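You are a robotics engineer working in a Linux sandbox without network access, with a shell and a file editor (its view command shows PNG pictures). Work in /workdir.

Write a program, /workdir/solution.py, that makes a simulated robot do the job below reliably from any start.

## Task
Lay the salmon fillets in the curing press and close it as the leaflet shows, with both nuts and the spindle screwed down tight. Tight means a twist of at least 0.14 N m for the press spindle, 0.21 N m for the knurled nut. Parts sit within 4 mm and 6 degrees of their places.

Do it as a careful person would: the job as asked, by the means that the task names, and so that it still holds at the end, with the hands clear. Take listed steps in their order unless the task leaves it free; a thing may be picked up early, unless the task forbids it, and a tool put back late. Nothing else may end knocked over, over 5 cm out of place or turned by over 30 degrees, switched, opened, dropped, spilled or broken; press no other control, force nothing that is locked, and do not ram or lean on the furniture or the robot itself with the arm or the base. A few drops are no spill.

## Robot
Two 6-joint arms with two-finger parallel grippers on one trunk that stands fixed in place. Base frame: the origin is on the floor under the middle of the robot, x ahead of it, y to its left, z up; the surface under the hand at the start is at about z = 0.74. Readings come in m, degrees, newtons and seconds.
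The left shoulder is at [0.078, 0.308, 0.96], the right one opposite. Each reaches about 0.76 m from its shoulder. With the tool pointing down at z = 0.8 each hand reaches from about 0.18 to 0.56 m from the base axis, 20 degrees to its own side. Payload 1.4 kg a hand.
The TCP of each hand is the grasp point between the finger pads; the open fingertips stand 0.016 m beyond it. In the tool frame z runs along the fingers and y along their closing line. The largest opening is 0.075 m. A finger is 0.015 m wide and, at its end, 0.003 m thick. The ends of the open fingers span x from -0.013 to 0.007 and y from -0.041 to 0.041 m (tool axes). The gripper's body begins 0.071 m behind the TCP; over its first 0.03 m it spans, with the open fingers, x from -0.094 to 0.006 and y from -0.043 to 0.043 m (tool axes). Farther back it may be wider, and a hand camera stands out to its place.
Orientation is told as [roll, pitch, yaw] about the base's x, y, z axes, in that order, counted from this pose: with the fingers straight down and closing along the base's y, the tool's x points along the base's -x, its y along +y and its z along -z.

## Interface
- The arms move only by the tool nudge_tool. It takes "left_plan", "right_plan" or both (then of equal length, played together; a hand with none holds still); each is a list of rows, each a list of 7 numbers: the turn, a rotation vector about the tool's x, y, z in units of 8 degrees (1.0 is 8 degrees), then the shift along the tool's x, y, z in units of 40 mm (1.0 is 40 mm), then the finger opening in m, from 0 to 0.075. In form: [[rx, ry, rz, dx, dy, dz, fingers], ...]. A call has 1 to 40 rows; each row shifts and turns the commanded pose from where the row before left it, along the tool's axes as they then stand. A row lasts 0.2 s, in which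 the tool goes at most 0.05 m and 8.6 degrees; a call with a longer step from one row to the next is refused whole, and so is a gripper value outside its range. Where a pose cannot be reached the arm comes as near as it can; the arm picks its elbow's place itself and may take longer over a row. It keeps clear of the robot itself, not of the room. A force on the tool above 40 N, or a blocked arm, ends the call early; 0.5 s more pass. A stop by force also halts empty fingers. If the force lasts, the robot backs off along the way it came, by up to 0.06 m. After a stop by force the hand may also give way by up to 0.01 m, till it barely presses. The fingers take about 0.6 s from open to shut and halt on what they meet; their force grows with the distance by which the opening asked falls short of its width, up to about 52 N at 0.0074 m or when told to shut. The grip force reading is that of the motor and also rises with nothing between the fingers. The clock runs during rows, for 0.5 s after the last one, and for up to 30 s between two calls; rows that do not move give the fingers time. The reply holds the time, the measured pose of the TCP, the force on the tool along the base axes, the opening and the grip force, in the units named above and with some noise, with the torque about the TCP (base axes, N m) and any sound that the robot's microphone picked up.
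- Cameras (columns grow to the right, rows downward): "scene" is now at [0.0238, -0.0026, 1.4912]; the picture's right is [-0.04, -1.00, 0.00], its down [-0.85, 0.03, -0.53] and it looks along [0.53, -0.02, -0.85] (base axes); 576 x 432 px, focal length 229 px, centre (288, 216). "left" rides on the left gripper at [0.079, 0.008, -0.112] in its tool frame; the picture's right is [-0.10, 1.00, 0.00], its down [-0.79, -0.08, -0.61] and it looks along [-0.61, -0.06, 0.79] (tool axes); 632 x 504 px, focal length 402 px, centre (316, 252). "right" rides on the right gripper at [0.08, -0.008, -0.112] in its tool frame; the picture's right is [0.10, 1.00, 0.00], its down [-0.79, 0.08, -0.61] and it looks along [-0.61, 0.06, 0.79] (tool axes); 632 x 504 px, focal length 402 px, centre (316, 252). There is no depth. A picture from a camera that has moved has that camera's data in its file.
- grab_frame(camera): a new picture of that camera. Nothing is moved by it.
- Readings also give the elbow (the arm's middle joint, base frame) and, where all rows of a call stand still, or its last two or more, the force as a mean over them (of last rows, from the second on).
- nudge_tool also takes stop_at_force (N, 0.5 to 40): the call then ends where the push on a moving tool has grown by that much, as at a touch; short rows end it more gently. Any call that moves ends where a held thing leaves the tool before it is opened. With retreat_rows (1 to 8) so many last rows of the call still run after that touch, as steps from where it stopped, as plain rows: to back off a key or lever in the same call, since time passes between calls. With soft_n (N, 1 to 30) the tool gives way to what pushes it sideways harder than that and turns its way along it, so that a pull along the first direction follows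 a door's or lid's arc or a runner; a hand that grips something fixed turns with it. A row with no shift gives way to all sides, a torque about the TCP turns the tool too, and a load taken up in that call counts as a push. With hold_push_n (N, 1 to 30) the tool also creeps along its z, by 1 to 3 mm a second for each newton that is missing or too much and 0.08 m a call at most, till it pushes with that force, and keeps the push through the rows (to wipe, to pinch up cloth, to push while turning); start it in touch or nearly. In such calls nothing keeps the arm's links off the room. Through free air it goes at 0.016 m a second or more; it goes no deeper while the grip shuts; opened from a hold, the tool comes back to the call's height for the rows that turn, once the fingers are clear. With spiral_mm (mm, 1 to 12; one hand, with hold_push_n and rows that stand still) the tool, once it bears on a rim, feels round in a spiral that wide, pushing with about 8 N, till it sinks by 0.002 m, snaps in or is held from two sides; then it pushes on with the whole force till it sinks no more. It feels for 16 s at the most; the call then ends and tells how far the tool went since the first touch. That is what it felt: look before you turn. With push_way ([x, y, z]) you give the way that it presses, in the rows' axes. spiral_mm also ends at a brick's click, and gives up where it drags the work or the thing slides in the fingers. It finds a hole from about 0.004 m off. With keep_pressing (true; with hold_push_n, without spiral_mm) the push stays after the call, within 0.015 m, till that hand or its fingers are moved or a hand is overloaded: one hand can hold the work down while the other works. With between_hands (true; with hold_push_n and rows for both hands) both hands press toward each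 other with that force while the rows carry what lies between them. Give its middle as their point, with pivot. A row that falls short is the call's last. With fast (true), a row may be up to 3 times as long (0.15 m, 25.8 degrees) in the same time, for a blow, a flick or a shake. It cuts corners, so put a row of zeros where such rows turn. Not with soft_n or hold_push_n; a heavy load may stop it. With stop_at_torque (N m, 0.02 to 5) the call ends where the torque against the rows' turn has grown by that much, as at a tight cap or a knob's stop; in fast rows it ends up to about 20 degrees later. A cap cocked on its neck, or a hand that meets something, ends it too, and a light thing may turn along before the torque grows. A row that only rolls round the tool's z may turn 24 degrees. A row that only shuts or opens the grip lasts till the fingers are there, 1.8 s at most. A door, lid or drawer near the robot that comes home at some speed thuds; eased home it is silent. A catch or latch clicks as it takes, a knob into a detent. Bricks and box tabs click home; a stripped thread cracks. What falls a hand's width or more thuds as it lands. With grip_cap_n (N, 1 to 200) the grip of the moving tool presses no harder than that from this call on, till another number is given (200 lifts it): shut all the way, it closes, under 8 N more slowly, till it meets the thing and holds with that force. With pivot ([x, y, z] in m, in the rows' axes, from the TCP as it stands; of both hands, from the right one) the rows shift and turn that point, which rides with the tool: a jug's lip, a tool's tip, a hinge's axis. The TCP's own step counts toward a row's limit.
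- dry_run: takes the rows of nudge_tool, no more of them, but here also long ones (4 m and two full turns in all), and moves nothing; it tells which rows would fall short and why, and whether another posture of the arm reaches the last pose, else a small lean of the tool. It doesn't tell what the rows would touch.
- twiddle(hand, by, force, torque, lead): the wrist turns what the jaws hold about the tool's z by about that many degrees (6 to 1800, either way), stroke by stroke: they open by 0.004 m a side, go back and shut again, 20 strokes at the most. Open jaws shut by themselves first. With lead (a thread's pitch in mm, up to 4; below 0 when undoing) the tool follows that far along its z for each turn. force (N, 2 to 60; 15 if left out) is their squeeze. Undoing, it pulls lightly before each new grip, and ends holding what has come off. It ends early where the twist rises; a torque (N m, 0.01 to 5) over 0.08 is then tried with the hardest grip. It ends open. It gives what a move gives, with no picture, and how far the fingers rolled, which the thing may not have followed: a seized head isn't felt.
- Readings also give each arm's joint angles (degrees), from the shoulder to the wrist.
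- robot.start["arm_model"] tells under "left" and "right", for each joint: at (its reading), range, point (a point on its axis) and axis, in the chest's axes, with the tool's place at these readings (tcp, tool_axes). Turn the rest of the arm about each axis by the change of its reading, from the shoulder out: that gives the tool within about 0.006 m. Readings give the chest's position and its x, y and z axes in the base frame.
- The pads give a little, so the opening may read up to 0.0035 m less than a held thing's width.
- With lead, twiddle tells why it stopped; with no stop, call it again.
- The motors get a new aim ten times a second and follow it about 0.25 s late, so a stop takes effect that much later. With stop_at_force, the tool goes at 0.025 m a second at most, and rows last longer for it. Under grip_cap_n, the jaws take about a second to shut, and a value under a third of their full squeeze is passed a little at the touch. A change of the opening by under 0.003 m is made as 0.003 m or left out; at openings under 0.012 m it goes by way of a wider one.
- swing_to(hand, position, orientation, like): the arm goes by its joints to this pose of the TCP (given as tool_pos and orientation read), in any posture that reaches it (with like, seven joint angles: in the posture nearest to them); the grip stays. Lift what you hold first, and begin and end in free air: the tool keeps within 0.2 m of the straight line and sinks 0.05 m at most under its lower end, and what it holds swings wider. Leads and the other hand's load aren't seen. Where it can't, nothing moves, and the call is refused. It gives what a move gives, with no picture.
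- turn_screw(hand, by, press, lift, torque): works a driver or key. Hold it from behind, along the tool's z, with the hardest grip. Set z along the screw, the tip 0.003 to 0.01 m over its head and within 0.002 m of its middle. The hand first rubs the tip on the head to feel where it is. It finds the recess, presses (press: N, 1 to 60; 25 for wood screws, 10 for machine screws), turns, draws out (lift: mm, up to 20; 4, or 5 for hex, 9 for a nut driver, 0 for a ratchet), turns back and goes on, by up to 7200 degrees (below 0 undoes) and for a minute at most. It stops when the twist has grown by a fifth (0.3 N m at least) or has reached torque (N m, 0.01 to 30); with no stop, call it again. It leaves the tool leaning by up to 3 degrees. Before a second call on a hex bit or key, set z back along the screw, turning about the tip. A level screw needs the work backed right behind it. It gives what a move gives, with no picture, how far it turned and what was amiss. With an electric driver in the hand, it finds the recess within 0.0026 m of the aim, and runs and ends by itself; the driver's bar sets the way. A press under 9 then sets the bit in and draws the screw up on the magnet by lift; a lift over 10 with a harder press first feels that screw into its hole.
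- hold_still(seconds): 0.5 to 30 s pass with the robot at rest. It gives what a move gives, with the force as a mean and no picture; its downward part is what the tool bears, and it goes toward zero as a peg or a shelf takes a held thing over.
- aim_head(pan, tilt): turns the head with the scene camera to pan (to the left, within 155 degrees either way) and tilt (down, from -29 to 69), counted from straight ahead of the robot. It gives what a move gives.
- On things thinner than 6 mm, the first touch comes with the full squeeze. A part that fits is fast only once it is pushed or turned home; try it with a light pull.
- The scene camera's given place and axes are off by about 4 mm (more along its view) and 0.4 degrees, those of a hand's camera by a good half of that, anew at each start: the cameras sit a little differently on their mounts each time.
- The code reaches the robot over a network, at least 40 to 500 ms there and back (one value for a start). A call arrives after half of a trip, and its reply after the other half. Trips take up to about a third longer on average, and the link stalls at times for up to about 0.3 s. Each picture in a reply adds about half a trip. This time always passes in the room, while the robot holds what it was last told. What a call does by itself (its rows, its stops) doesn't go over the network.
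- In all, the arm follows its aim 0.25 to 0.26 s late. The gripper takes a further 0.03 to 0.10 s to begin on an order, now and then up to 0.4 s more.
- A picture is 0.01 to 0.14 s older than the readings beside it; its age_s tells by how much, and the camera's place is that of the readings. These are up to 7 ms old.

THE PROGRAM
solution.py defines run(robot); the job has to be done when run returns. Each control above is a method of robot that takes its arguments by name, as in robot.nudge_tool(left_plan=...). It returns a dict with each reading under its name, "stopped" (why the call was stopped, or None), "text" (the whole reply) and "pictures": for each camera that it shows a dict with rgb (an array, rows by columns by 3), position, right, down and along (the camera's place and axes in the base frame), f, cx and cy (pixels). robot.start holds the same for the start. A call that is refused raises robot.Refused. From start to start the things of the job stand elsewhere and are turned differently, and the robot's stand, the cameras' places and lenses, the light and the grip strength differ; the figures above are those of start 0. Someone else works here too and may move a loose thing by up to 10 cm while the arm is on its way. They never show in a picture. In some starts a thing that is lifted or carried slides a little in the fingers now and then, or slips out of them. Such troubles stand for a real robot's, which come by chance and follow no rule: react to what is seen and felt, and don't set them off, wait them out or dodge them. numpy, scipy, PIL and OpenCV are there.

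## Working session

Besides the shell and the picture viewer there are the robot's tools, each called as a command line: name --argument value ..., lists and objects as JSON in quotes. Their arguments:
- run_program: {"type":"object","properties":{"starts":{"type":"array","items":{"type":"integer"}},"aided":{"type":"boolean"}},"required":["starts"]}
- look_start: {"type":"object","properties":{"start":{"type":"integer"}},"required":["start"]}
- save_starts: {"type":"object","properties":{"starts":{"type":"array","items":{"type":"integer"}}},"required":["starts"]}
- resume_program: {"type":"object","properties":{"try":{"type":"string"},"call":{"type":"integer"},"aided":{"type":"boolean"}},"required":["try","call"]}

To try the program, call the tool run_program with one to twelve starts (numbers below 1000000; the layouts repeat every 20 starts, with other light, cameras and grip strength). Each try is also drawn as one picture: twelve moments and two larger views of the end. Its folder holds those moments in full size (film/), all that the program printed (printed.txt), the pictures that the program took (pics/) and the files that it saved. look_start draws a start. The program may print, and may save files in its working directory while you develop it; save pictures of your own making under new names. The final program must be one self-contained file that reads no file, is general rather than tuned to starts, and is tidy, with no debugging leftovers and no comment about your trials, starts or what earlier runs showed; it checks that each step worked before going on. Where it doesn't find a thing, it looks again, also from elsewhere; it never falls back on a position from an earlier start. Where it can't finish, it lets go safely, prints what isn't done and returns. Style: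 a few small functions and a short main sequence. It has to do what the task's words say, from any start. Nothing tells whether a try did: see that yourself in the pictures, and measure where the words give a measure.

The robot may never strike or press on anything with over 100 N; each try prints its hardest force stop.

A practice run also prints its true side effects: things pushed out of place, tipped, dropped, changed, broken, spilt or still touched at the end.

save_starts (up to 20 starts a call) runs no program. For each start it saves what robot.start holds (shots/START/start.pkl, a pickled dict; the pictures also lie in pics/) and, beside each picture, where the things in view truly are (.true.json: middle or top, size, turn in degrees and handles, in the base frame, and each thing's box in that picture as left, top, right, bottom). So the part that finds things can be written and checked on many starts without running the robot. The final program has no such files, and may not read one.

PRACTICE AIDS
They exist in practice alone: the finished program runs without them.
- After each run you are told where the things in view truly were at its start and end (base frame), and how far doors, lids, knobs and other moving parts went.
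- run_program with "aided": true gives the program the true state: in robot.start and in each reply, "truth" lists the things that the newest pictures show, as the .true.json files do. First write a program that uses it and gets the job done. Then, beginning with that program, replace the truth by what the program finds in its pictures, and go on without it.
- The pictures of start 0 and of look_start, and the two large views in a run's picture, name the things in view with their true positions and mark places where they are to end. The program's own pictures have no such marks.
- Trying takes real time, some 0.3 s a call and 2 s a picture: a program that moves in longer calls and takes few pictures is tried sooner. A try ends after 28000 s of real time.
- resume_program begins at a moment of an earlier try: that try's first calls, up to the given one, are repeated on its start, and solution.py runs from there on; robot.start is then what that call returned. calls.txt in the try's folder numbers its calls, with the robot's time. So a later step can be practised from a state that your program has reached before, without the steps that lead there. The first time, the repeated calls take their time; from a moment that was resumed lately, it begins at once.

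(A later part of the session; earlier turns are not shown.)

```bash
cd /workdir && cat src/c_arm.py src/d_world.py
```

```text
# ---------------------------------------------------------------- the arms

JOINT_RANGE = np.array([[-148, -88, 2, -88, 2, -118.], [173, 118, 175, 88, 178, 118.]])
MOUNTS = {'left': twist([.08, .0089, -.1116, -.4961, -.5473, 1.6017]),
          'right': twist([.0798, -.0078, -.1115, -.5331, -.4835, 1.4154])}
OPEN = .075
FINGER_Z = np.array([16, 12, 6, 0, -8, -20, -32, -44, -56, -71.])
FINGER_THICK = np.array([2.75, 3.5, 4.5, 5.6, 6.9, 11.2, 16.3, 21.2, 25.8, 30])
FINGER_BACK = np.array([-3, -7.6, -13.4, -18.5, -25.5, -36.3, -47.5, -58, -72, -92])


def finger(width, side):
    """The four corners of each section of a finger, in the tool's frame."""
    inner = .15 + np.maximum(0, -FINGER_Z) * .065
    corners = ((6.8, FINGER_THICK), (6.8, inner), (FINGER_BACK, inner), (FINGER_BACK, .7 * inner + .3 * FINGER_THICK))
    return np.stack([np.c_[x + 0 * y, side * (y + 500 * width), FINGER_Z] for x, y in corners], 1) / 1000


class Chain:
    """An arm's kinematics, with the errors between what its motors read and where its hand is:
    joint offsets, sag under its weight, a shift and turn of the whole arm, and a rest that fades as it moves."""
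    REST = spread(.7, .17)
    SIGMA = np.r_[np.radians([.7, .7, .7, 3, 3, 3]), np.radians([.1, .15, .7, 1]), spread(9, .6), REST]

    def __init__(self, name, belief):
        belief.add(self, self.SIGMA)
        self.belief, self.name, self.side, self.white = belief, name, 1 if name == 'left' else -1, None
        self.error, self.mount = np.zeros(len(self.SIGMA)), MOUNTS[name]
        self.shoulder = np.array([.06, .3 * self.side, .96])
        self.q, self.width = np.zeros(6), OPEN

    def links(self, q):
        s = self.side
        steps = (shift(*self.shoulder) @ spin('z', -s * q[0]), shift(.02) @ spin('y', q[1]),
                 shift(z=.264) @ spin('y', q[2] - 90), shift(.245, 0, .06) @ spin('y', q[3] - 90),
                 shift(z=-.074) @ spin('x', s * (q[4] - 90)), spin('z', s * q[5]), shift(-.044, 0, -.1663) @ DOWNWARD)
        return np.array(list(itertools.accumulate(steps, np.matmul)))

    def axes(self, links):
        """Each joint's motion as a twist about the origin, in columns."""
        a = links[range(6), :3, [2, 1, 1, 1, 0, 2]] * np.array([-1, 1, 1, 1, 1, 1])[:, None]
        a[[0, 4, 5]] *= self.side
        return np.c_[np.cross(links[:6, :3, 3], a), a].T

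    def solve(self, T):
        """The joint angles that read as T, and the reach to spare."""
        wrist = apply(T, [-.044, 0, -.1663]) - self.shoulder
        azimuth = heading(wrist)
        M = spin('z', -azimuth) @ T @ DOWNWARD
        pitch, yaw, roll = np.arctan2(M[0, 2], M[2, 2]), -np.arcsin(M[1, 2]), np.arctan2(M[1, 0], M[1, 1])
        out, up = norm(wrist[:2]) - .02 + .074 * np.sin(pitch), wrist[2] + .074 * np.cos(pitch)
        upper, fore, span = .264, np.hypot(.245, .06), np.hypot(out, up)
        bend = np.arccos(np.clip((span ** 2 - upper ** 2 - fore ** 2) / (2 * upper * fore), -1, 1))
        q1 = np.arctan2(out, up) - np.arctan2(fore * np.sin(bend), upper + fore * np.cos(bend))
        q2 = bend + np.arctan2(.06, .245)
        q = np.degrees([0, q1, q2, pitch + np.pi - q1 - q2, np.pi / 2 + self.side * yaw, self.side * roll])
        q[0] = -self.side * azimuth
        return q, upper + fore - span

    def weight(self, q):
        """The torque of the arm's weight on the shoulder, elbow and first two wrist joints."""
        links = self.links(q)
        p = links[:, :3, 3]
        centres = np.array([(p[1] + p[2]) / 2, (p[2] + p[3]) / 2, (p[3] + p[4]) / 2, p[4] * .55 + p[6] * .45])
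        forces = np.outer([1.3, 1, .45, 1.1], -9.8 * UP)
        loads = np.cumsum(np.c_[forces, np.cross(centres, forces)][::-1], 0)[::-1]
        return (self.axes(links)[:, 1:5].T * loads).sum(1)

    def slack(self, q):
        return np.degrees(self.error[:6] + np.r_[0, self.error[6:10] * self.weight(q), 0])

    def stance(self):
        return shift(*self.shoulder) @ twist(self.error[10:16]) @ shift(*-self.shoulder)

    def true_pose(self, q):
        return self.stance() @ self.links(q + self.slack(q))[6] @ twist(self.error[16:])

    def joints(self, T):
        """The readings at which the tool truly is at T, or None if it cannot get there."""
        q, spare = self.solve(inv(self.stance()) @ T @ twist(-self.error[16:]))
        if spare < .002:
            return None
        q = q - self.slack(q - np.degrees(self.error[:6]))
        return q if q[2] > 22 and (q > JOINT_RANGE[0] + 2).all() and (q < JOINT_RANGE[1] - 2).all() else None

    @property
    def tool(self):
        return self.true_pose(self.q)

    @property
    def camera(self):
        return self.tool @ self.mount

    def take_place(self, told):
        self.q = self.solve(told @ inv(MOUNTS[self.name]))[0]

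    def sensitivity(self):
        axes = self.axes(self.links(self.q + self.slack(self.q)))
        return np.c_[axes, axes[:, 1:5] * self.weight(self.q), adjoint(shift(*self.shoulder)), adjoint(self.tool)]

    def correct(self, step):
        self.error += step

    def mask_hand(self, view):
        bodies = [np.vstack(pair) for side in ENDS for f in [finger(self.width, side)] for pair in zip(f, f[1:])]
        if view.owner is self:
            bodies.append([(.006, y, z) for y in (-.1, .1) for z in (-.0625, -.08)] + [(.006, 0, -.13)])
        else:
            bodies += [skin_of(size, 1) for size in HAND.solids[::2]]
        for body in bodies:
            points = apply(inv(view.owner.camera) @ self.tool, body)
            if points[:, 2].min() > .015:
                view.cover(points)

    def find_mount(self, view):
        """Where the camera truly sits, from the open fingers in its picture."""
        lines = [line for side in ENDS for f in [finger(OPEN, side)] for line in (f[:-1, 0], f[1:-2, 2], f[0, :2])]
        points = np.array([a + (b - a) * t for line in lines for a, b in zip(line, line[1:]) for t in np.arange(.06, 1, .125)])
        along = np.repeat([(b - a) / norm(b - a) for line in lines for a, b in zip(line, line[1:])], 8, 0)
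        C = inv(MOUNTS[self.name])
        k = view.pixels(apply(C, points))[:, 1] < 365
        A = adjoint(MOUNTS[self.name])
        error, _, _, match = view.fit(points[k], along[k], C, A @ np.diag(spread(2.2, .1) ** 2) @ A.T)
        self.mount = inv(C @ twist(error))
        return match


# ---------------------------------------------------------------- finding and following the parts

# Mean and spread of log(R/G), log(B/G) and log(G), counted from the table's grey.
COLOURS = {
    'table': ((0, -.01, -.1), (.03, .05, .3)), 'wood': ((.19, -.34, 0), (.05, .09, .35)),
    'blue': ((-.27, .6, -.5), (.15, .25, .5)), 'white': ((.015, -.07, .38), (.04, .05, .16)),
    'salmon': ((.7, -.78, -.35), (.2, .22, .4)), 'yellow': ((.1, -.8, .25), (.06, .25, .22)),
    'green': ((-.14, -.63, .2), (.09, .2, .45)), 'linen': ((.06, -.16, .15), (.04, .05, .17)),
    'red': ((.95, -.1, -.8), (.3, .2, .5)), 'black': ((0, -.05, -1.4), (.1, .12, .45)),
    'brass': ((.3, -1.05, -.35), (.12, .3, .45)), 'steel': ((.05, -.11, -.35), (.04, .07, .3))}
SLOPES = np.array([(s * np.cos(a), s * np.sin(a)) for s in np.arange(0, .45, .03) for a in np.arange(24) * np.pi / 12])


class World:
    """The parts as far as they are known, and a grid of places on the table."""

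    def __init__(self):
        self.belief, self.things, self.rim = Belief(), [], None
        self.grid = np.array([(x, y, TABLE) for x in np.arange(.2, .92, .004) for y in np.arange(-.7, .7, .004)])

    def of(self, kind):
        return [thing for thing in self.things if thing.kind is kind]

    def add(self, kind):
        thing = Thing(kind, shift(z=-1))
        self.belief.add(thing, np.ones(6))
        return thing

    def forget(self, thing):
        self.things = [other for other in self.things if other is not thing]

    def find_table(self, view):
        """Cuts the grid down to the table's top."""
        grey = view.sample(self.tint(view, 'table'), view.project(self.grid)) > .5
        grey = cv2.erode(grey.reshape(len(np.unique(self.grid[:, 0])), -1).astype(np.uint8), np.ones((3, 3)))
        _, labels, stats, _ = cv2.connectedComponentsWithStats(grey)
        large = 1 + np.flatnonzero(stats[1:, cv2.CC_STAT_AREA] > .1 * stats[1:, cv2.CC_STAT_AREA].max())
        box = cv2.boxPoints(cv2.minAreaRect(cv2.findNonZero(np.isin(labels, large).astype(np.uint8))))
        self.grid = self.grid[cv2.fillConvexPoly(0 * grey, box.round().astype(np.int32), 1).ravel() > 0]
        self.rim = cv2.convexHull(np.float32(self.grid[:, :2]))

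    def ground(self, points, without=None):
        """The height of whatever lies topmost at these places."""
        z = np.full(len(points), TABLE)
        for thing in self.things:
            if thing is not without and not thing.holder and lean(thing.pose) < 5 and thing.kind.bears:
                local = apply(inv(thing.pose), points)
                for x, y, a, b, _, _, top in thing.kind.solids[thing.kind.solids[:, 2:4].min(1) > .015]:
                    inside = (abs(local[:, 0] - x) < a) & (abs(local[:, 1] - y) < b)
                    z[inside] = np.maximum(z[inside], thing.pose[2, 3] + top)
        return z

    def rested(self, thing, T):
        """The pose that the thing takes when it is let down at T, and whether the ground there is uneven."""
        if lean(T) > 45 or thing.kind.radius > .08:
            return T, False
        foot = apply(level(T, 0), skin_of(thing.kind.body * [1, 1, 1, 1, 1, 0, 0], .003))
        ground = self.ground(foot, thing)
        heights = (ground - SLOPES @ (foot - T[:3, 3])[:, :2].T).max(1)
        best = np.argmin(heights + .002 * norm(SLOPES, axis=1))
        tipped = twist([0, 0, 0, SLOPES[best, 1], -SLOPES[best, 0], 0])
        return shift(T[0, 3], T[1, 3], heights[best]) @ tipped @ spin('z', heading(T[:3, 0])), np.ptp(ground) > .003

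    def lay(self, thing, T, mm, degrees):
        """Takes the thing to be lying at about T."""
        thing.place, uneven = self.rested(thing, T)
        z, tilt = (1.5, 6) if uneven else (1, 2) if lean(T) > 45 else (.5 if T[2, 3] > TABLE + .002 else .2, .25)
        self.belief.reset(thing, spread((mm, mm, z), (tilt, tilt, degrees)), thing.place[:3, :3].T)
        if thing.kind is SPINDLE:
            self.belief.cov[thing.at[5], thing.at[5]] = .1

    def attach(self, thing, arm, site):
        """The thing is now between the fingers, which draw the site to their middle and square it up."""
        held = inv(arm.tool) @ thing.pose @ site
        turn = np.cross(held[:3, 1], [0, 1, 0])
        held = shift(held[0, 3], 0, held[2, 3]) @ twist([0, 0, 0, *turn]) @ frame(held[:3, :3])
        thing.place, thing.holder, arm.load = held @ inv(site), arm, thing
        self.unsettle(thing, 1.5 + 15 * norm(turn), (4, 6, 3), 0)

    def unsettle(self, thing, mm, degrees, keep=1):
        """A held thing may have slid and turned about the pads."""
        A = adjoint(inv(thing.place) @ shift(z=.008))
        self.belief.loosen(thing.at, np.zeros(6), keep)
        self.belief.cov[np.ix_(thing.at, thing.at)] += A @ np.diag(spread(mm, degrees) ** 2) @ A.T

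    def detach(self, thing):
        thing.place, thing.holder.load, thing.holder = thing.pose, None, None
        self.belief.reset(thing, spread((2, 2, 1.5), 2), thing.place[:3, :3].T)

    def coupling(self, view, thing):
        """How the thing's pose in the camera depends on the state."""
        H = np.zeros((6, len(self.belief.cov)))
        A = adjoint(inv(thing.pose))
        H[:, thing.at] = np.eye(6)
        H[:, view.owner.at] -= A @ view.owner.sensitivity()
        if thing.holder:
            H[:, thing.holder.at] += A @ thing.holder.sensitivity()
        return H

    def tint(self, view, colour):
        """Each pixel's likelihood of having that colour."""
        if view.tints is None:
            shade = np.log(cv2.GaussianBlur(view.rgb, (0, 0), .5).astype(np.float32) + 8)
            shade = shade @ np.float32([[1, 0, 0], [-1, -1, 1], [0, 1, 0]])
            bare = self.grid[::23][(abs(self.grid[::23, :2] - [.56, 0]) < [.24, .45]).all(1)]
            bare = bare[view.visible(bare, self.things)]
            if view.owner.white is None or len(bare) > 250:
                view.owner.white = np.median(view.sample(shade, view.project(bare)), 0)
            odds = {name: (1 + (((shade - view.owner.white - np.float32(mean)) / np.float32(sd)) ** 2).sum(2) / 6) ** -5
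                    for name, (mean, sd) in COLOURS.items()}
            total = sum(odds.values()) + .003
            view.tints = {name: p / total for name, p in odds.items()}
        return sum(view.tints[name] for name in colour.split())

    def match(self, view, thing):
        """Fits the thing in the view. Gives how well it fits, None if it is hidden, and the update called for."""
        points, along = view.outline(thing, self.things)
        if len(points) < 12:
            return None, None
        H, C = self.coupling(view, thing), inv(view.owner.camera) @ thing.pose
        error, info, evidence, share = view.fit(points, along, C, H @ self.belief.cov @ H.T + np.diag(spread(.1, .05) ** 2))
        ray = inv(C)[:3, 3]
        size = np.ptp(view.pixels(apply(C, points)), axis=0).max()
        floor = np.diag((thing.kind.rough / 1000 / np.repeat([1, thing.kind.radius], 3)) ** 2)
        floor[:3, :3] += np.outer(ray, ray) * (.6 / size) ** 2
        damp = inv(np.eye(6) + info @ floor)
        return share, (H, damp @ info, damp @ evidence)

    def measure(self, view, thing, least=.55):
        """Updates the belief from the thing's outline, if that fits well enough. Gives how well."""
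        share, update = self.match(view, thing)
        if share is not None and share > least:
            self.belief.fuse(*update)
        return share

    def review(self, view):
        """Measures the things in view, the plainest first. Gives how well each fits."""
        counts = {thing: len(view.outline(thing, self.things)[0]) / thing.kind.rough ** .5 for thing in self.things}
        shares = {thing: self.measure(view, thing) for thing in sorted(counts, key=counts.get)[::-1] if counts[thing]}
        return {thing: share for thing, share in shares.items() if share is not None}

    def places(self, view, thing, near):
        """Poses at which the picture has the thing's colour and not round it, best first."""
        kind = thing.kind
        grid = self.grid if near is None else self.grid[norm(self.grid[:, :2] - near[:2], axis=1) < .14]
        grid = np.c_[grid[:, :2], self.ground(grid, thing)][::1 + 2 * (kind.radius > .08)]
        tint = view.blank(self.tint(view, kind.colour), [
            t for t in self.things if t is not thing and (t.kind.colour in kind.colour or t.kind is LEAFLET)])
        x, y, a, b, r, z0, z1 = kind.body
        z, gap = (z0 + z1) / 2, .005 + .4 * (z1 - z0)
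        inner = np.random.default_rng(0).permutation(skin_of((x, y, .9 * a, .9 * b, .9 * r, z, z), a / 4))[:80]
        ring = skin_of((x, y, a + gap, b + gap, r + gap, z, z), a / 3)
        ring = np.unique(ring[kind.distance(ring) > .9 * gap], axis=0)
        found, stances = [], kind.stances()
        for T in stances:
            def seen(spots, points):
                return view.sample(tint, view.project(spots[:, None] + apply(T, points))).mean(1)
            spots = grid[seen(grid, inner[:6]) > .15]
            score = seen(spots, inner) - seen(spots, ring)
            for _ in range(1 + 6 // len(stances)):
                if score.max(initial=0) > .12:
                    spot = spots[score.argmax()]
                    found.append((score.max(), shift(*spot) @ T))
                    score[norm(spots - spot, axis=1) < .012] = 0
        found.sort(key=lambda item: -item[0])
        return [item for item in found if item[0] > .5 * found[0][0]][:26 if kind is SPINDLE else 7]

    def find(self, view, thing, near=None, least=.4):
        """Searches the picture for the thing, anywhere or near a place."""
        before, trials = (thing.place, self.belief.cov.copy()), []
        for score, T in self.places(view, thing, near):
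            self.lay(thing, T, 4, 5)
            share, update = self.match(view, thing)
            if share and share > least and score + 1.5 * share > 1.2:
                trials.append(((score + 1.5 * share - 1) * len(view.outline(thing, self.things)[0]) ** .5, T, update))
        if not trials:
            thing.place, self.belief.cov = before
            return False
        _, T, update = max(trials, key=lambda trial: trial[0])
        self.lay(thing, T, 30, 10)
        self.belief.fuse(*update)
        self.things += [thing] * (thing not in self.things)
        return True
```

```bash
cd /workdir && cat src/e_move.py src/f_plan.py
```

```text
# ---------------------------------------------------------------- moving the arms

class Arm(Chain):
    """An arm that goes to true poses. Its joints stick, so the aim leads each joint by its play."""
    PLAY = np.array([.07, .28, .1, .6, .5, .5])

    def __init__(self, robot, name, belief):
        super().__init__(name, belief)
        self.robot, self.opening, self.load, self.held, self.other = robot, OPEN, None, 0, None
        self.post = self.home = hand_pose((.22, .48 * self.side, 1.03), 48 * self.side, 10)
        self.read(robot.start)
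        self.aim, self.way = self.q, np.zeros(6)

    @property
    def holding(self):
        return self.width > .4 * self.held

    def read(self, reply):
        R = Rotation.from_euler('xyz', reply[f'{self.name}_orientation'], degrees=True).as_matrix()
        self.q = self.solve(frame(R, reply[f'{self.name}_tool_pos']) @ DOWNWARD)[0]
        self.width = reply[f'{self.name}_width']

    def send(self, aims, **options):
        """Plays joint aims as rows. Gives the last reply."""
        before = self.q
        for first in range(0, len(aims), 40):
            poses = [self.links(q)[6] for q in (self.aim, *aims[first:first + 40])]
            rows = [[*np.degrees(x[3:]) / 8, *x[:3] / .04, self.opening]
                    for A, B in zip(poses, poses[1:]) for x in [untwist(inv(A) @ B)]]
            reply = self.robot.nudge_tool(**{f'{self.name}_plan': np.array(rows).tolist()}, **options)
            self.read(reply)
            self.aim = self.q if reply['stopped'] else aims[first:first + 40][-1]
            if reply['stopped']:
                break
        keep = np.exp(-norm(self.q - before) / 40)
        self.error[16:] *= keep
        self.belief.loosen(self.at[16:], self.REST, keep)
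        return reply

    def paced(self, path, steps, turn=7):
        """Joint aims from here along a path, a step (m, one for each leg) or a turn apart."""
        fine, cost = [self.q], [0]
        for goal, step in zip(path, np.broadcast_to(steps, len(path))):
            for q in np.linspace(fine[-1], goal, 2 + int(abs(goal - fine[-1]).max() / 3))[1:]:
                x = untwist(inv(self.links(fine[-1])[6]) @ self.links(q)[6])
                cost.append(cost[-1] + max(norm(x[:3]) / step, np.degrees(norm(x[3:])) / turn, 1e-6))
                fine.append(q)
        marks = np.linspace(0, cost[-1], int(cost[-1]) + 2)
        points = np.transpose([np.interp(marks, cost, column) for column in np.transpose(fine)])
        aims = []
        for change, q in zip(np.diff(points, axis=0), points[1:]):
            self.way = np.where(abs(change) > .02, np.sign(change), self.way)
            aims.append(q + self.PLAY * self.way)
        return aims

    def follow(self, path, steps, free=True, rest=3):
        """Goes along a path of joint angles and comes to rest; where it is free, the aim is reckoned anew."""
        aims = self.paced(path, steps)
        reply = self.send(aims + aims[-1:] * rest)
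        if reply['stopped'] and 'short' not in reply['stopped']:
            raise Trouble(f'the {self.name} arm was stopped: {reply["stopped"]}')
        if free and not reply['stopped']:
            self.aim = self.q + self.PLAY * self.way

    def line(self, *goals):
        """The joint angles along straight lines through these poses."""
        path = [self.joints(T) for A, B in zip((self.tool, *goals), goals) for x in [untwist(inv(A) @ B)]
                for T in between(A, B, 1 + int(max(norm(x[:3]) / .01, norm(x[3:]) / .1)))]
        if path[-1] is None:
            raise Trouble(f'the {self.name} arm cannot reach that far')
        return [q for q in path if q is not None]

    def glide(self, goal, step=.012, free=True):
        self.follow(self.line(goal), step, free)

    def miss(self, goal, points):
        """How far points of the hand are from where they are with the tool at the goal; height counts half."""
        return (apply(goal, points) - apply(self.tool, points)) * [1, 1, .5]

    def trim(self, goal, points, within):
        """Works the miss off by small steps. The large joints stick least, so they do it alone where they can."""
        for _ in range(6):
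            miss = self.miss(goal, points)
            if norm(miss, axis=1).max() < within:
                return
            axes = self.sensitivity()[:, :6].T
            J = np.vstack([((axes[:, :3] + np.cross(axes[:, 3:], p)) * [1, 1, .5]).T for p in apply(self.tool, points)])
            for K in (J * [1, 1, 1, 0, 0, 0], J):
                change = solve(K.T @ K + 3e-5 * np.eye(6), K.T @ miss.ravel())
                if abs(K @ change - miss.ravel()).max() < .6 * within:
                    break
            self.follow(self.line(goal) if abs(change).max() > .03 else [self.q + np.degrees(change)], .01)

    def jaws(self, opening, **options):
        self.opening = float(min(opening, OPEN))
        return self.send([self.aim] * 2, **options)

    def view(self):
        view = View(self.robot.grab_frame(camera=self.name)['pictures'][self.name], self)
        self.mask_hand(view)
        self.other.mask_hand(view)
        return view


# ---------------------------------------------------------------- clearance, grips and routes

@functools.cache
def hand_spheres(opening):
    """Spheres on the gripper, in the tool's frame: rows of x, y, z, radius and the clearance wanted."""
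    points = []
    for side in ENDS:
        sections = finger(opening, side)
        for z in np.r_[0:2:.5, 2:9.01:.5]:
            a, b, c, d = sections[int(min(z, 8))] * (1 - z + int(min(z, 8))) + sections[int(min(z, 8)) + 1] * (z - int(min(z, 8)))
            count = 2 + int((a - d)[0] / .009)
            points += [*np.linspace(a, d, count), *np.linspace(b, c, count)]
    points += [*(skin_of(slab(100, 86, -90, -71, '', x=-44)[0], .013))]
    spheres = np.vstack([np.c_[points, np.zeros(len(points))],
                         np.linspace([-.044, 0, -.115, .03], [-.044, 0, -.166, .03], 4),
                         np.linspace([-.015, 0, -.115, .008], [.07, 0, -.112, .008], 8),
                         [[.08, y, -.112, .017] for y in (-.008, .008)]])
    return np.c_[spheres, .002 + .045 * np.minimum(norm(spheres[:, :3] - [0, 0, .016], axis=1), .2)]


def arm_spheres(arm, q, opening, load):
    """The same for the whole arm and its load, in the room."""
    links = arm.stance() @ arm.links(q + arm.slack(q))
    hand = hand_spheres(round(opening, 3))
    limbs = np.vstack([apply(links[4], [[.03, 0, 0], [.06, 0, 0]]), apply(links[3], [[0, 0, 0], [0, 0, -.04]]),
                       apply(links[2], np.linspace([.06, 0, .06], [.22, 0, .06], 6))])
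    parts = [np.c_[apply(links[6], hand[:, :3]), hand[:, 3:]], np.c_[limbs, np.tile([.036, .01], (len(limbs), 1))]]
    if load:
        skin = apply(links[6] @ load.place, load.kind.skin)
        parts.append(np.c_[skin, np.tile([0, .004], (len(skin), 1))])
    return np.vstack(parts)


class Space:
    """An arm's obstacles: the table, the other hand at its post, and the parts, one of which may be left out."""

    def __init__(self, world, arm, without=None):
        bodies = [(thing.kind, thing.pose) for thing in world.things if thing is not without and not thing.holder]
        self.arm, self.bodies = arm, [(kind, T[:3, 3], inv(T)) for kind, T in bodies + [(HAND, arm.other.post)]]

    def gaps(self, spheres):
        """The distance to each near obstacle, as a share of what is wanted."""
        points, radii, wanted = spheres[:, :3], spheres[:, 3], spheres[:, 4]
        low, high = points.min(0), points.max(0)
        gaps = [((points[:, 2] - TABLE - radii) / wanted).min()]
        for kind, centre, back in self.bodies:
            if norm(centre - np.clip(centre, low, high)) < kind.radius + .06:
                local = apply(back, points)
                k = (abs(local - kind.box[0]) - kind.box[1]).max(1) < radii + 3 * wanted
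                if k.any():
                    gaps.append(((kind.distance(local[k]) - radii[k]) / wanted[k]).min())
        return np.array(gaps)

    def crowding(self, q, opening):
        gaps = self.gaps(arm_spheres(self.arm, q, opening, None))
        return (np.maximum(0, 2.5 - gaps) ** 3).sum() / 4 if gaps.min() > .4 else np.inf


def strain(q):
    """The cost of a posture near the arm's limits."""
    if q is None:
        return np.inf
    return (max(0, 50 - q[2]) / 25) ** 2 + (q[5] / 120) ** 2 * .3 + (q[5] / 120) ** 8 + ((q[4] - 90) / 80) ** 4 + (q[3] / 90) ** 8


def best_pose(space, poses, openings, limit, spare):
    """The cheapest of these tool poses that has room and some reach to spare: cost, index, opening."""
    arm, best = space.arm, (limit, None, None)
    for cost, i, q in sorted((strain(q), i, q) for i, q in enumerate(map(arm.joints, poses))):
        if cost >= best[0]:
            break
        if arm.joints(shift(spare[0], 0, spare[1]) @ poses[i]) is not None:
            best = min([best] + [(cost + space.crowding(q, opening), i, opening) for opening in openings], key=lambda b: b[0])
    return best


def sites(width, low, high, spots=((0, 0),), turns=(0,), cost=0):
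    """Where a part is gripped (mm): at spots, across a width, with the fingertips down to low and the pads
    touching up to high. At turn 0 the fingers close along the part's y."""
    return [(cost + (x / 60) ** 2 * (len(spots) > 1), shift(x / 1000, y / 1000, (low + high) / 2000) @ spin('z', turn),
             width / 1000, (high - low) / 1000) for x, y in spots for turn in turns]


HOVER = .035
PAD = np.array([(x, 0, z) for z in range(-4, 17, 2) for x in np.linspace(np.interp(-z, -FINGER_Z, FINGER_BACK), 6.8, 5)]) / 1000
TILTS = (-30, -15, 0, 10, 20, 30, 38, 45, 50, 54, 58)
SITES = {
    DISH: sites(2.5, 12, 36, [(x, 57.75) for x in (-30, 0, 30)], (0, 180)) + sites(2.5, 12, 36, [(90.75, 0)], (90, 270), 1),
    RACK: sites(3, 32, 58, [(84.2, 0)], (90, 270)) + sites(32, 32, 58, [(84.2, 0)], (0, 180), 1),
    SACHET: sites(22, 3, 16, [(x, 0) for x in (-12, 0, 12)]),
    FILLET: sites(48, 4, 24, [(x, 0) for x in (-20, -10, 0, 10, 20)]) + sites(48, 12, 24, [(x, 0) for x in (-10, 0, 10)], cost=.5),
    LEMON: sites(42, 2, 10), CUCUMBER: sites(41, 2, 10), CAP: sites(37, 2, 14),
    PLATE: sites(27.5, 10, 26, turns=range(0, 180, 15)),
    BEAM: sites(38, 2, 20, [(x, 0) for x in (-75, -50, -25, 0, 25, 50, 75)]),
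    COLLAR: sites(28, 1.5, 9), NUT: sites(30, 3, 16), SPINDLE: sites(44, 60, 75, turns=(0, 15, 30, 45))}
LYING_SITES = sites(44, 14, 34, [(5, 0)], (0, 180))
Grip = collections.namedtuple('Grip', 'cost site tool width')
Plan = collections.namedtuple('Plan', 'arm grip opening')


@functools.cache
def grip_at(depth, tilt, swing):
    """The tool's pose in a site's frame, tilted about the closing line, which is level but may be swung."""
    R = spin('z', swing) @ spin('y', -tilt) @ DOWNWARD
    pad = apply(R, PAD)
    middle = pad[pad[:, 2] < pad[:, 2].min() + depth].mean(0)
    return shift(-middle[0], -middle[1], -depth / 2 - pad[:, 2].min()) @ R


def grips(thing, rough):
    """Ways to hold the thing, cheapest first, with the site and the tool in the thing's frame. Rough ones are swung."""
    kind, pose = thing.kind, thing.pose
    base, places = np.eye(4), SITES[kind]
    if lean(pose) > 45:
        base, places = inv(pose) @ shift(*apply(pose, [0, 0, .0625])[:2], TABLE) @ spin('z', heading(pose[:3, 2])), LYING_SITES
    swings = (0, -15, 15, -30, 30, -42, 42) if rough and kind in (FILLET, SACHET, SPINDLE) else (0,)
    return sorted((Grip(cost + (tilt / 45) ** 2 + (tilt < 0) + (swing / 15) ** 2, base @ site,
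                        base @ site @ grip_at(depth, tilt, swing), width + .0004 * abs(swing))
                   for cost, site, width, depth in places for tilt in TILTS for swing in swings), key=lambda grip: grip.cost)


def turns_of(thing):
    """The turns that leave the thing as it is."""
    return [spin('z', turn) for turn in range(0, 360, 360 if lean(thing.pose) > 45 else thing.kind.period or 15)]


def choose(world, arms, thing, goal, limit=30):
    """The best way to take the thing and bring it to the goal; without a goal, just to get hold of it."""
    spaces, turns, best = [(Space(world, arm), Space(world, arm, thing)) for arm in arms], turns_of(thing), None
    for grip, (here, there) in itertools.product(grips(thing, goal is None), spaces):
        if grip.cost >= limit:
            break
        openings = [min(grip.width + gap, OPEN) for gap in (.007, .013, .022)]
        cost, k, opening = best_pose(here, [thing.pose @ turn @ grip.tool for turn in turns], openings, limit - grip.cost, (.002, .02))
        cost += grip.cost
        if k is not None and goal is not None:
            cost += best_goal(there, thing, turns[k] @ grip.tool, grip.width, goal, limit - cost, (.008, .06))[0]
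        if k is not None and cost < limit - 1e-9:
            limit, best = cost, Plan(here.arm, grip._replace(cost=cost, site=turns[k] @ grip.site, tool=turns[k] @ grip.tool), opening)
    return best


def best_goal(space, thing, tool, width, goal, limit=np.inf, spare=(.002, HOVER)):
    """The cheapest of the goal's like turns for this grip: cost and pose."""
    options = [goal @ spin('z', turn) for turn in range(0, 360, 360 if lean(goal) > 45 else thing.kind.period or 15)]
    cost, k, _ = best_pose(space, [T @ tool for T in options], [width + .006], limit, spare)
    return cost, None if k is None else options[k]


def awkward(arm, kind, T):
    """The cost of a place on the table: things lie best at a handy distance, pointing at the shoulder."""
    way = T[:3, 3] - arm.shoulder
    turn = wrap(heading(T[:3, 2 if lean(T) > 45 else 0]) - heading(way), 360 if kind is SPINDLE else kind.period or 1)
    return ((norm(way[:2]) - .38) / .08) ** 2 + (turn / 35) ** 2


def elbow_room(world, space, kind, T):
    """The least distance of a thing at T from the table's edge and from other things."""
    skin = apply(T, kind.skin)
    inside = min(cv2.pointPolygonTest(world.rim, p[:2], True) for p in apply(T, skin_of(kind.body, 1)))
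    return min(inside, .02 * space.gaps(np.c_[skin, np.tile([0, .02], (len(skin), 1))])[1:].min(initial=3))


def free_spot(world, arm):
    """The best place on the table for the arm's load."""
    thing, space, best = arm.load, Space(world, arm), (np.inf, None)
    rest = min((thing.kind.rests[0] @ spin('z', side - heading(thing.place[1])) for side in (90, 270)),
               key=lambda T: (T @ inv(thing.place))[2, 2])
    spots = [shift(*arm.shoulder[:2], TABLE) @ spin('z', azimuth) @ shift(radius) @ spin('z', turn) @ rest
             for radius in np.arange(.3, .62, .04) for azimuth in range(-50, 51, 10) for turn in range(0, 360, 20)]
    for cost, i in sorted((awkward(arm, thing.kind, T), i) for i, T in enumerate(spots)):
        q = arm.joints(spots[i] @ inv(thing.place)) if cost < best[0] else None
        if cost + strain(q) < best[0] and (room := elbow_room(world, space, thing.kind, spots[i])) > .008:
            cost += strain(q) + max(0, 3 - room / .012) ** 2 + space.crowding(q, arm.width + .008)
            best = min(best, (cost, spots[i]), key=lambda item: item[0])
    if best[1] is None:
        raise Trouble(f'there is no place to set the {thing.kind.name} down')
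    return best[1]


def touches(arm, point, rolls):
    """Tool poses that set the closed fingertips' lowest edge on a point."""
    for tilt, roll, aside in itertools.product((25, 35, 45, 52, 57, 61, 65), rolls, (0, -25, 25, -50, 50)):
        T = hand_pose((0, 0, 0), heading(point - arm.shoulder) + aside, tilt, roll)
        tips = apply(T, [finger(0, side)[0] for side in ENDS]).reshape(-1, 3)
        yield shift(*point - tips[tips[:, 2] < tips[:, 2].min() + .0005].mean(0)) @ T


def pulls(arm, thing):
    """Ways to draw a thing with the fingertips: a cost, the point where they catch it and the legs of their path.
    The beam is hooked by a hole, other things behind their far edge or as near to that as the arm gets."""
    def leg(degrees, length):
        return spin('z', degrees)[:3, 0] * length
    if thing.kind is BEAM:
        ways = [leg(degrees, length) for degrees in range(0, 360, 30) for length in (.05, .1, .15)]
        for end, first, second in itertools.product(ENDS, ways, ways):
            if first @ second > 0:
                yield 10 * (norm(first) + norm(second)), apply(thing.pose, [end * STUD_X / 1000, 0, .02]), (first, second)
        return
    skin = apply(thing.pose, np.vstack([skin_of(size, .003) for size in thing.kind.solids]))
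    middle = skin.mean(0)
    for aside, short, length in itertools.product((0, -25, 25, -50, 50), np.arange(0, .045, .007), (.03, .05, .08)):
        way = leg(heading(arm.shoulder - middle) + aside, 1)
        strip = skin[abs(np.cross(skin - middle, way)[:, 2]) < .005]
        point = middle + way * (((strip - middle) @ way).min() - .008 + short)
        yield 200 * short + (aside / 30) ** 2, np.r_[point[:2], strip[:, 2].max()], (way * length,)


def trail(thing, point, legs):
    """The poses that the thing takes as it is drawn; the beam follows its hook like a trailer."""
    T, poses = thing.pose, []
    for step in (leg / count for leg in legs for count in [round(norm(leg) / .01)] for _ in range(count)):
        tail = (T[:3, 3] - point) * [1, 1, 0]
        turn = np.degrees(np.cross(step, tail)[2] / norm(tail) / .19) if thing.kind is BEAM else 0
        T, point = shift(*point + step) @ spin('z', turn) @ shift(*-point) @ T, point + step
        poses.append(T)
    return poses


def choose_pull(world, arms, thing):
    """The pull that leaves the thing handiest: the arm, the tool's pose at the catch, the legs, the thing's last pose."""
    spaces, starts = {arm: Space(world, arm, thing) for arm in arms}, {}
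    options = [(cost + awkward(arm, thing.kind, poses[-1]), arm, point, legs, poses) for arm in arms
               for cost, point, legs in pulls(arm, thing) if norm((point - arm.shoulder)[:2]) < .77
               for poses in [trail(thing, point, legs)]]
    least = min(.005, elbow_room(world, spaces[arms[0]], thing.kind, thing.pose) - .001)
    for _, arm, point, legs, poses in sorted(options, key=lambda option: option[0]):
        space = spaces[arm]

        def cost(T):
            q = arm.joints(T)
            return np.inf if q is None or arm.joints(shift(z=.012) @ T) is None else strain(q) + space.crowding(q, 0)
        if (key := (arm, *point)) not in starts:
            found = [(cost(T), T) for T in touches(arm, point, (0, -45, 45) + (-90, 90) * (thing.kind is not BEAM))]
            starts[key] = [T for c, T in sorted(found, key=lambda item: item[0]) if c < np.inf]
        if starts[key] and all(elbow_room(world, space, thing.kind, T) > least for T in poses[::-1]):
            for T in starts[key][:12]:
                if all(cost(shift(*move) @ T) < np.inf for move in np.cumsum(np.repeat(legs, 3, 0) / 3, 0)):
                    return arm, T, legs, poses[-1]
    raise Trouble(f'the {thing.kind.name} is out of reach')


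def climb(arm, T, z):
    """Joint angles on the way from T up to the height z, drawing back as far as the reach asks."""
    path, back = [], 0
    for rise in np.linspace(0, z - T[2, 3], 2 + int((z - T[2, 3]) / .02))[1:] if z > T[2, 3] else []:
        while (q := arm.joints(shift(-back, 0, rise) @ T)) is None or q[2] < 26:
            back += .005
            if back > .2:
                return None
        path.append(q)
    return path


def above(arm, T, height):
    """The pose that the arm comes to when it climbs from T."""
    path = climb(arm, T, T[2, 3] + height)
    if path is None:
        raise Trouble(f'the {arm.name} arm cannot reach that far')
    return arm.true_pose(path[-1])


def route(world, arm, goal):
    """The lowest clear way to a pose, up, across and down: joint angles, and a step for each leg."""
    space, end, best = Space(world, arm), arm.joints(goal), (-np.inf, None)
    if end is None:
        raise Trouble(f'the {arm.name} arm cannot reach that far')

    def room(path):
        return min((space.gaps(arm_spheres(arm, q, max(arm.width, arm.opening), arm.load)).min() for q in path), default=9)
    for z in TABLE + np.array([0, .09, .13, .17, .21, .25, .29, .33]):
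        up, down = climb(arm, arm.tool, z), climb(arm, goal, z)
        if up is not None and down is not None:
            a, b = ([arm.q] + up)[-1], ([end] + down)[-1]
            worth = min(room(np.linspace(a, b, 3 + int(abs(b - a).max() / 2.5))), 4 * room(up + down), 3)
            if worth > best[0]:
                best = worth, ([*up, b, *down[-2::-1], end], [.02] * len(up) + [.04] + [.02] * max(1, len(down)))
            if worth == 3:
                break
    if best[0] < 1:
        raise Trouble(f'the {arm.name} arm has no clear way')
    return best[1]
```

```bash
cd /workdir && cat src/g_cell.py src/h_skill.py src/m_main.py dev.py
```

```text
# ---------------------------------------------------------------- looking

STOCK = (BASE, LEAFLET, DISH, BOARD, PLATE, RACK, BEAM, BLOCK, FILLET, FILLET, LEMON, LEMON, CUCUMBER, CUCUMBER,
         COLLAR, COLLAR, NUT, NUT, SPINDLE, SACHET, CAP)


def viewpoint(arm, target, distance, tilt, roll=0., above=18., aside=0.):
    """The pose from which the hand camera sees the target so many degrees above its picture's middle."""
    angle = np.radians(38 - above)
    seen = arm.mount[:3, 3] + distance * np.array([-np.sin(angle), 0, np.cos(angle)])
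    for more in range(0, 40, 3):
        T = hand_pose((0, 0, 0), heading(np.subtract(target, arm.shoulder)) + aside, tilt + more, roll)
        T = shift(*np.subtract(target, apply(T, seen))) @ T
        if strain(arm.joints(T)) < 1.5:
            break
    return T


class Cell:
    """The robot and what it knows."""

    def __init__(self, robot):
        self.robot, self.world = robot, World()
        self.head = Head(self.world.belief)
        self.arms = [Arm(robot, name, self.world.belief) for name in ('left', 'right')]
        self.arms[0].other, self.arms[1].other = self.arms[::-1]
        self.stock = [self.world.add(kind) for kind in STOCK]
        self.base, self.out = self.stock[0], None

    def go(self, arm, goal):
        """Brings one arm to a pose, with the other at its post, from where it watches the press."""
        if norm(arm.other.tool[:3, 3] - arm.other.post[:3, 3]) > .03:
            arm.other.opening = OPEN
            arm.other.follow(*route(self.world, arm.other, arm.other.post))
        self.out = arm
        arm.follow(*route(self.world, arm, goal))

    def search(self, view):
        for thing in self.stock:
            if thing not in self.world.things:
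                self.world.find(view, thing)

    def overview(self):
        for arm in sorted(self.arms, key=lambda arm: arm is not self.out):
            if norm(arm.tool[:3, 3] - arm.home[:3, 3]) > .05:
                arm.follow(*route(self.world, arm, arm.home))
        return View(self.robot.grab_frame(camera='scene')['pictures']['scene'], self.head)

    def locate(self, kind, near):
        """The loose thing of that kind that is nearest to a place. If none is known, it is looked for from all sides."""
        def views():
            yield self.overview()
            for arm, target in itertools.product(self.arms, ((.4, .05), (.42, .35), (.68, .3), (.68, 0))):
                self.go(arm, viewpoint(arm, (target[0], target[1] * arm.side, TABLE), .42, 10))
                self.look(arm)
                yield self.last
        pictures = views()
        while not (things := [thing for thing in self.world.of(kind) if thing.loose]):
            if (view := next(pictures, None)) is None:
                raise Trouble(f'the {kind.name} was not found')
            self.search(view)
        return min(things, key=lambda thing: norm(thing.pose[:3, 3] - near))

    def look(self, arm, sought=None):
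        """Takes a picture with the hand and brings the belief up to date. Gives how well each thing fits."""
        view = self.last = arm.view()
        shares = self.world.review(view)
        for thing, share in shares.items():
            if share < .6 and thing.loose and (thing is sought or share < .45) and self.world.find(view, thing, thing.pose[:3, 3], max(share + .15, .55)):
                shares[thing] = 1
        return shares

    def survey(self):
        """Finds all parts from above, then learns each arm's errors from views of the press."""
        for arm in self.arms:
            for turn in (0, -25, 25):
                arm.follow([arm.joints(hand_pose((.55, .3 * arm.side, 1.1), turn, 60))], .04)
                if arm.find_mount(View(self.robot.grab_frame(camera=arm.name)['pictures'][arm.name], arm)) > .7:
                    break
            arm.follow([arm.joints(arm.home)], .04)
        self.robot.aim_head(pan=0, tilt=54)
        view = self.overview()
        self.world.find_table(view)
        self.search(view)
        if self.base not in self.world.things:
            raise Trouble('the press base was not found')
        middle = apply(self.base.pose, [0, 0, .03])
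        for arm in self.arms:
            self.go(arm, viewpoint(arm, middle, .4, 15))
            doubt = self.world.belief.cov.copy()
            self.world.measure(arm.view(), self.base, .3)
            self.world.belief.cov = doubt
            self.look(arm)
            for target in ((middle, .36, 22, 60), (middle, .36, 22, -60), ((.44, .32 * arm.side, .75), .4, 6, 0, 14),
                           ((.68, .25 * arm.side, .75), .44, 20)):
                self.go(arm, viewpoint(arm, *target))
                self.look(arm)
        for arm in self.arms:
            arm.post = viewpoint(arm, middle + .06 * UP, .43, 40, aside=-35 * arm.side)


# ---------------------------------------------------------------- taking and putting

SQUEEZE = {FILLET: 5, LEMON: 4, CUCUMBER: 4, SACHET: 5}
CROSS = np.array([[1, 0, 0], [-1, 0, 0], [0, 1, 0], [0, -1, 0]])
FINGERTIPS = [0, 0, .01] + .025 * CROSS


def confirm(cell, arm, thing):
    """Looks whether the thing still lies where it was."""
    before = thing.pose
    share = cell.look(arm, thing).get(thing)
    if share is not None and share < .45:
        cell.world.forget(thing)
        raise Trouble(f'the {thing.kind.name} is not where it was')
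    if thing.kind.distance(apply(inv(before) @ thing.pose, thing.kind.skin)).max() > .008:
        raise Trouble(f'the {thing.kind.name} has moved')


def approach(cell, arm, thing, tool, height=0.):
    """Brings the tool from above to a height over a pose that counts from the thing."""
    cell.go(arm, above(arm, thing.pose @ tool, .05))
    confirm(cell, arm, thing)
    arm.follow(arm.line(above(arm, thing.pose @ tool, .025), shift(z=height) @ thing.pose @ tool), .012)
    confirm(cell, arm, thing)
    arm.trim(shift(z=height) @ thing.pose @ tool, FINGERTIPS, .0014)


def rise(arm):
    arm.follow(climb(arm, arm.tool, arm.tool[2, 3] + HOVER), .012)


def take(cell, thing, plan):
    arm = plan.arm
    arm.opening = plan.opening
    approach(cell, arm, thing, plan.grip.tool)
    arm.jaws(0, grip_cap_n=SQUEEZE.get(thing.kind, 200))
    cell.world.attach(thing, arm, plan.grip.site)
    arm.held = plan.grip.width
    rise(arm)
    check_hold(cell, arm)


def check_hold(cell, arm, witness=False):
    """Measures how the load sits in the hand; the other hand may watch too."""
    thing = arm.load
    cell.world.unsettle(thing, .5, 1)
    shares = [cell.look(eye).get(thing) for eye in (arm.other, arm)[not witness:]]
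    if not arm.holding or max([share for share in shares if share is not None], default=1) < .4:
        raise Trouble(f'the {thing.kind.name} is not in the hand as it should be')


def align(cell, arm, goal, within):
    """Brings the load to a pose, which is reckoned anew after each look."""
    thing = arm.load
    points = CROSS * np.maximum(thing.kind.box[1], .025)
    for _ in range(3):
        check_hold(cell, arm, True)
        miss = norm(arm.miss(goal(), apply(thing.place, points)), axis=1).max()
        arm.trim(goal(), apply(thing.place, points), within)
        if miss < within + .002:
            return


def release(cell, arm):
    thing = arm.load
    cell.world.detach(thing)
    arm.jaws(arm.width + .008)
    rise(arm)
    cell.look(arm, thing)


def put(cell, arm, support, seat, entry):
    """Lowers the load to its seat on the support, lined up at the height where it enters and again at the end."""
    thing = arm.load

    def goal(z):
        return shift(z=z) @ support.pose @ seat @ inv(thing.place)
    cell.go(arm, goal(entry + .02))
    align(cell, arm, lambda: goal(entry + .02), .004)
    for z in sorted({entry + .004, .004}, reverse=True):
        arm.glide(goal(z))
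        align(cell, arm, lambda: goal(z), .001)
    arm.glide(goal(-.002), .005, free=False)
    check_hold(cell, arm, True)
    release(cell, arm)
    cell.look(arm.other, thing)


def set_down(cell, arm):
    """Lays the load on a free part of the table."""
    spot = free_spot(cell.world, arm)
    cell.go(arm, above(arm, spot @ inv(arm.load.place), .02))
    cell.look(arm)
    arm.glide(shift(z=-.001) @ spot @ inv(arm.load.place), .006, free=False)
    release(cell, arm)


def draw(cell, thing):
    """Draws a thing that cannot be gripped closer with the closed fingertips."""
    arm, catch, legs, end = choose_pull(cell.world, cell.arms, thing)
    arm.opening, tool = 0, inv(thing.pose) @ catch
    approach(cell, arm, thing, tool, .004)
    down = shift(z=-.006 if thing.kind is BEAM else -.004) @ thing.pose @ tool
    arm.follow(arm.line(down, *(shift(*move) @ down for move in np.cumsum(legs, 0))), .007, free=False)
    rise(arm)
    cell.world.lay(thing, end, 10, 10)
    cell.world.forget(thing)
    cell.world.find(arm.view(), thing, end[:3, 3])


def recover(cell):
    """Gets the working hand empty and clear after a trouble."""
    arm = cell.out
    if arm.load and arm.holding:
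        set_down(cell, arm)
    elif arm.load:
        cell.world.forget(arm.load)
        cell.world.detach(arm.load)


# ---------------------------------------------------------------- the job

Step = collections.namedtuple('Step', 'kind support seat entry')


def step(kind, x, y, z, turn=0, entry=0, on=BASE):
    return Step(kind, on, shift(x / 1000, y / 1000, z / 1000) @ spin('z', turn), entry / 1000)


LEAFLET_STEPS = [
    step(DISH, 0, 0, 22.5, entry=8), step(RACK, 0, 0, 25, entry=34),
    step(SACHET, 0, 0, 33.3, 90), step(FILLET, 46, 0, 33.3, 90), step(FILLET, -46, 0, 33.3, 90),
    step(CUCUMBER, 46, -23, 59.3), step(LEMON, -46, -23, 59.3), step(LEMON, 46, 23, 59.3), step(CUCUMBER, -46, 23, 59.3),
    step(PLATE, 0, 0, 69, entry=14), step(CAP, 0, 0, 16, entry=10, on=PLATE), step(BEAM, 0, 0, 128.3, entry=36),
    *(step(COLLAR, end * STUD_X, 0, 148.3, entry=16) for end in ENDS),
    *(step(NUT, end * STUD_X, 0, 157.3, entry=7) for end in ENDS), step(SPINDLE, 0, 0, 99, entry=50)]


def seated(thing, goal):
    off = inv(goal) @ thing.pose
    turn = wrap(heading(off[:3, 0]), thing.kind.period or 1)
    return norm(off[:2, 3]) < .0025 and abs(off[2, 3]) < .003 and abs(turn) < 3 and lean(off) < 3.5


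def advance(cell, thing, task, support):
    """Puts the thing in its place, or if no grip allows that, somewhere handier."""
    goal = support.pose @ task.seat
    if plan := choose(cell.world, cell.arms, thing, goal):
        take(cell, thing, plan)
        _, goal = best_goal(Space(cell.world, plan.arm), thing, inv(thing.place), plan.arm.width, goal)
        if goal is None:
            raise Trouble(f'the {thing.kind.name} cannot be put in place with this grip')
        put(cell, plan.arm, support, inv(support.pose) @ goal, task.entry)
    elif plan := choose(cell.world, cell.arms, thing, None):
        take(cell, thing, plan)
        set_down(cell, plan.arm)
    else:
        draw(cell, thing)


def install(cell, task):
    support = cell.world.of(task.support)[0]
    for _ in range(10):
        try:
            recover(cell)
            thing = cell.locate(task.kind, apply(support.pose, task.seat[:3, 3]))
            if seated(thing, support.pose @ task.seat):
                thing.placed = True
                return thing
            advance(cell, thing, task, support)
        except Trouble as trouble:
            print(f'{task.kind.name}: {trouble}')
    raise Trouble(f'the {task.kind.name} is not in its place')


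# ======================= DEV HARNESS (not part of the final program)
import copyreg, pickle, os, time, traceback, glob, sys, types
np.set_printoptions(precision=1, suppress=True, linewidth=200)
KINDS = {k.name: k for k in list(globals().values()) if isinstance(k, Kind)}
class _Save(pickle.Pickler):
    def persistent_id(s, o):
        if isinstance(o, Kind): return ('kind', o.name)
        if isinstance(o, Spy): return ('robot', 0)
        if isinstance(o, View): return ('none', 0)
        if isinstance(o, type) and globals().get(o.__name__) is o and o.__module__ == Kind.__module__: return ('class', o.__name__)
class _Load(pickle.Unpickler):
    def persistent_load(s, p): return {'kind': lambda n: KINDS[n], 'robot': lambda n: SPY, 'none': lambda n: None, 'class': lambda n: globals()[n]}[p[0]](p[1])
SPY = None
def log(*a):
    with open('log.txt', 'a') as f: print(f'[{SPY.calls:3d} {SPY.time:6.1f}]', *a, file=f)
class Spy:
    def __init__(s, r): s.r, s.calls, s.time, s.start, s.Refused, s.truth, s.reply, s.n = r, 0, r.start.get('time', 0), r.start, r.Refused, None, r.start, 0
    def __getattr__(s, name):
        def call(**kw):
            s.calls += 1
            r = getattr(s.r, name)(**kw); s.time = r.get('time', s.time); s.truth = r.get('truth') if name == 'grab_frame' else s.truth
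            if name != 'grab_frame': s.reply = r
            with open('calls_full.txt', 'a') as f: print(s.calls, name, {k: (len(v) if k.endswith('plan') else v) for k, v in kw.items()}, '\n   ', r['text'].replace('\n', ' | ')[:1500], file=f)
            extra = [l for l in r['text'].split('\n') if not l.startswith(('time', 'left_', 'right_', 'chest', 'head', 'left joints', 'right joints'))] if name != 'grab_frame' else []
            if extra: log('   !', name, ' | '.join(extra)[:300])
            return r
        return call
def short(t): return t.kind.name.replace('press ', '').replace(' slice', '').split()[-1][:6]
def verr(cell, t):
    """error against the truth, relative to the base, mm"""
    T = SPY.truth or []; out = ''
    for x in T:
        if x['name'] == 'press base': cell.tbase = x
    if not hasattr(cell, 'tbase'): return ''
    b = cell.tbase; B = shift(b['centre'][0], b['centre'][1], TABLE) @ spin('z', b['yaw']); E = cell.base.pose
    if (B[:3, 0] @ E[:3, 0]) < 0: B = B @ spin('z', 180)
    c = apply(B @ inv(E) @ t.pose, [0, 0, t.kind.height / 2]); d = [(c - x['centre'], x) for x in T if x['name'] == t.kind.name]
    if not d: return ''
    e, x = min(d, key=lambda a: norm(a[0]))
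    return f"err{(e * 1000).round(0)} tilt {lean(t.pose):.0f}/{x['tilt']}"
FOCUS = [None]
_look = Cell.look
def look(cell, arm, sought=None):
    t0 = time.process_time(); r = _look(cell, arm, sought); v = cell.last; SPY.n += 1
    im = cv2.resize(v.rgb[..., ::-1], None, fx=2, fy=2, interpolation=cv2.INTER_CUBIC)
    for t in cell.world.things:
        for u in v.project(apply(t.pose, v.outline(t, cell.world.things)[0])):
            cv2.circle(im, tuple(int(a) for a in np.round(u * 2 + .5)), 1, (0, 255, 0) if r.get(t, 0) > .55 else (0, 0, 255), -1)
    cv2.imwrite(f'd{SPY.calls:04d}.jpg', im)
    f = arm.load or arm.other.load or sought or FOCUS[0]
    log('look', arm.name[0], f'{time.process_time() - t0:.1f}s', f'w{arm.width * 1000:.1f}', *([short(f), f'{r.get(f, -1):.2f}', verr(cell, f)] if f else []),
        *(['inhand', f.place[:3, 3] * 1000] if f and f.holder else []), '| low:', *[f'{short(t)}{s:.1f}' for t, s in r.items() if s < .55])
    return r
Cell.look = look
_trim = Arm.trim
def trim(arm, goal, points, within):
    m = lambda: f"{arm.miss(goal, points).mean(0) * 1000 * [1, 1, 2]}{norm(arm.miss(goal, points), axis=1).max() * 1000:.1f}"
    c = SPY.calls; a = m(); _trim(arm, goal, points, within)
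    if SPY.calls > c: log('trim', a, '->', m(), SPY.calls - c, 'calls')
Arm.trim = trim
_take = take
def take(cell, thing, plan):
    FOCUS[0] = thing; G = inv(plan.grip.site) @ plan.grip.tool
    log('TAKE', short(thing), thing.pose[:3, 3] * 1000, plan.arm.name, f'cost {plan.grip.cost:.1f} tilt {np.degrees(np.arctan2(-G[2, 0], -G[2, 2])):.0f} skew {np.degrees(np.arcsin(G[2, 1])):.0f} swing {np.degrees(np.arcsin(G[0, 1])):.0f} open {plan.opening * 1000:.0f} at', plan.grip.site[:3, 3] * 1000)
    return _take(cell, thing, plan)
_print = print
def print(*a, **k):
    if 'file' in k: return _print(*a, **k)
    log('PRINT', *a)
_pull = choose_pull
def choose_pull(world, arms, thing):
    FOCUS[0] = thing; t0 = time.process_time(); r = _pull(world, arms, thing)
    log('PULL', short(thing), thing.pose[:3, 3] * 1000, r[0].name, 'catch', r[1][:3, 3] * 1000, 'q', r[0].joints(r[1]), 'legs', *[l[:2] * 1000 for l in r[2]], f'{time.process_time() - t0:.0f}s'); return r
_spot = free_spot
def free_spot(world, arm):
    T = _spot(world, arm); log('SPOT', T[:3, 3] * 1000, round(heading(T[:3, 2 if lean(T) > 45 else 0]))); return T
_seated = seated
def seated(thing, goal):
    r = _seated(thing, goal); off = inv(goal) @ thing.pose
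    if norm(off[:3, 3]) < .05: log('SEATED' if r else 'NOT SEATED', short(thing), off[:3, 3] * 1000, f'turn {wrap(heading(off[:3, 0]), thing.kind.period or 1):.1f} lean {lean(off):.1f}')
    return r
def steps(cell, upto=99):
    for i, task in list(enumerate(LEAFLET_STEPS))[getattr(cell, 'done', 0):upto]:
        install(cell, task); cell.done = i + 1; snap(cell, f'{i} {task.kind.name}')
def begin(robot):
    if SPY.time > 5: return restore()
    cell = Cell(robot); cell.survey(); snap(cell, 'survey'); return cell
def force(arm): return np.array(SPY.reply[arm.name + '_force'])
def snap(cell, tag):
    SPY.hold_still(seconds=.5)
    with open(f'snap_{SPY.time:.1f}.pkl', 'wb') as f: _Save(f).dump((cell, SPY.calls))
    log('SNAP', tag)
def restore():
    """the cell of the snapshot taken at the time at which this try begins"""
    s = os.getcwd().split('_start')[-1]
    files = sorted(glob.glob(f'/workdir/runs/*_start{s}/snap_*.pkl'), key=lambda f: (abs(float(f.split('snap_')[1][:-4]) - SPY.time) // .3, -os.path.getmtime(f)))
    with open(files[0], 'rb') as f: cell, SPY.calls = _Load(f).load()
    log('RESTORED', files[0]); return cell
def run(robot):
    global SPY
    SPY = Spy(robot)
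    try: experiment(SPY)
    except Exception: log(traceback.format_exc()); _print(traceback.format_exc()[-150:])
    log('END cpu', round(time.process_time()))
```

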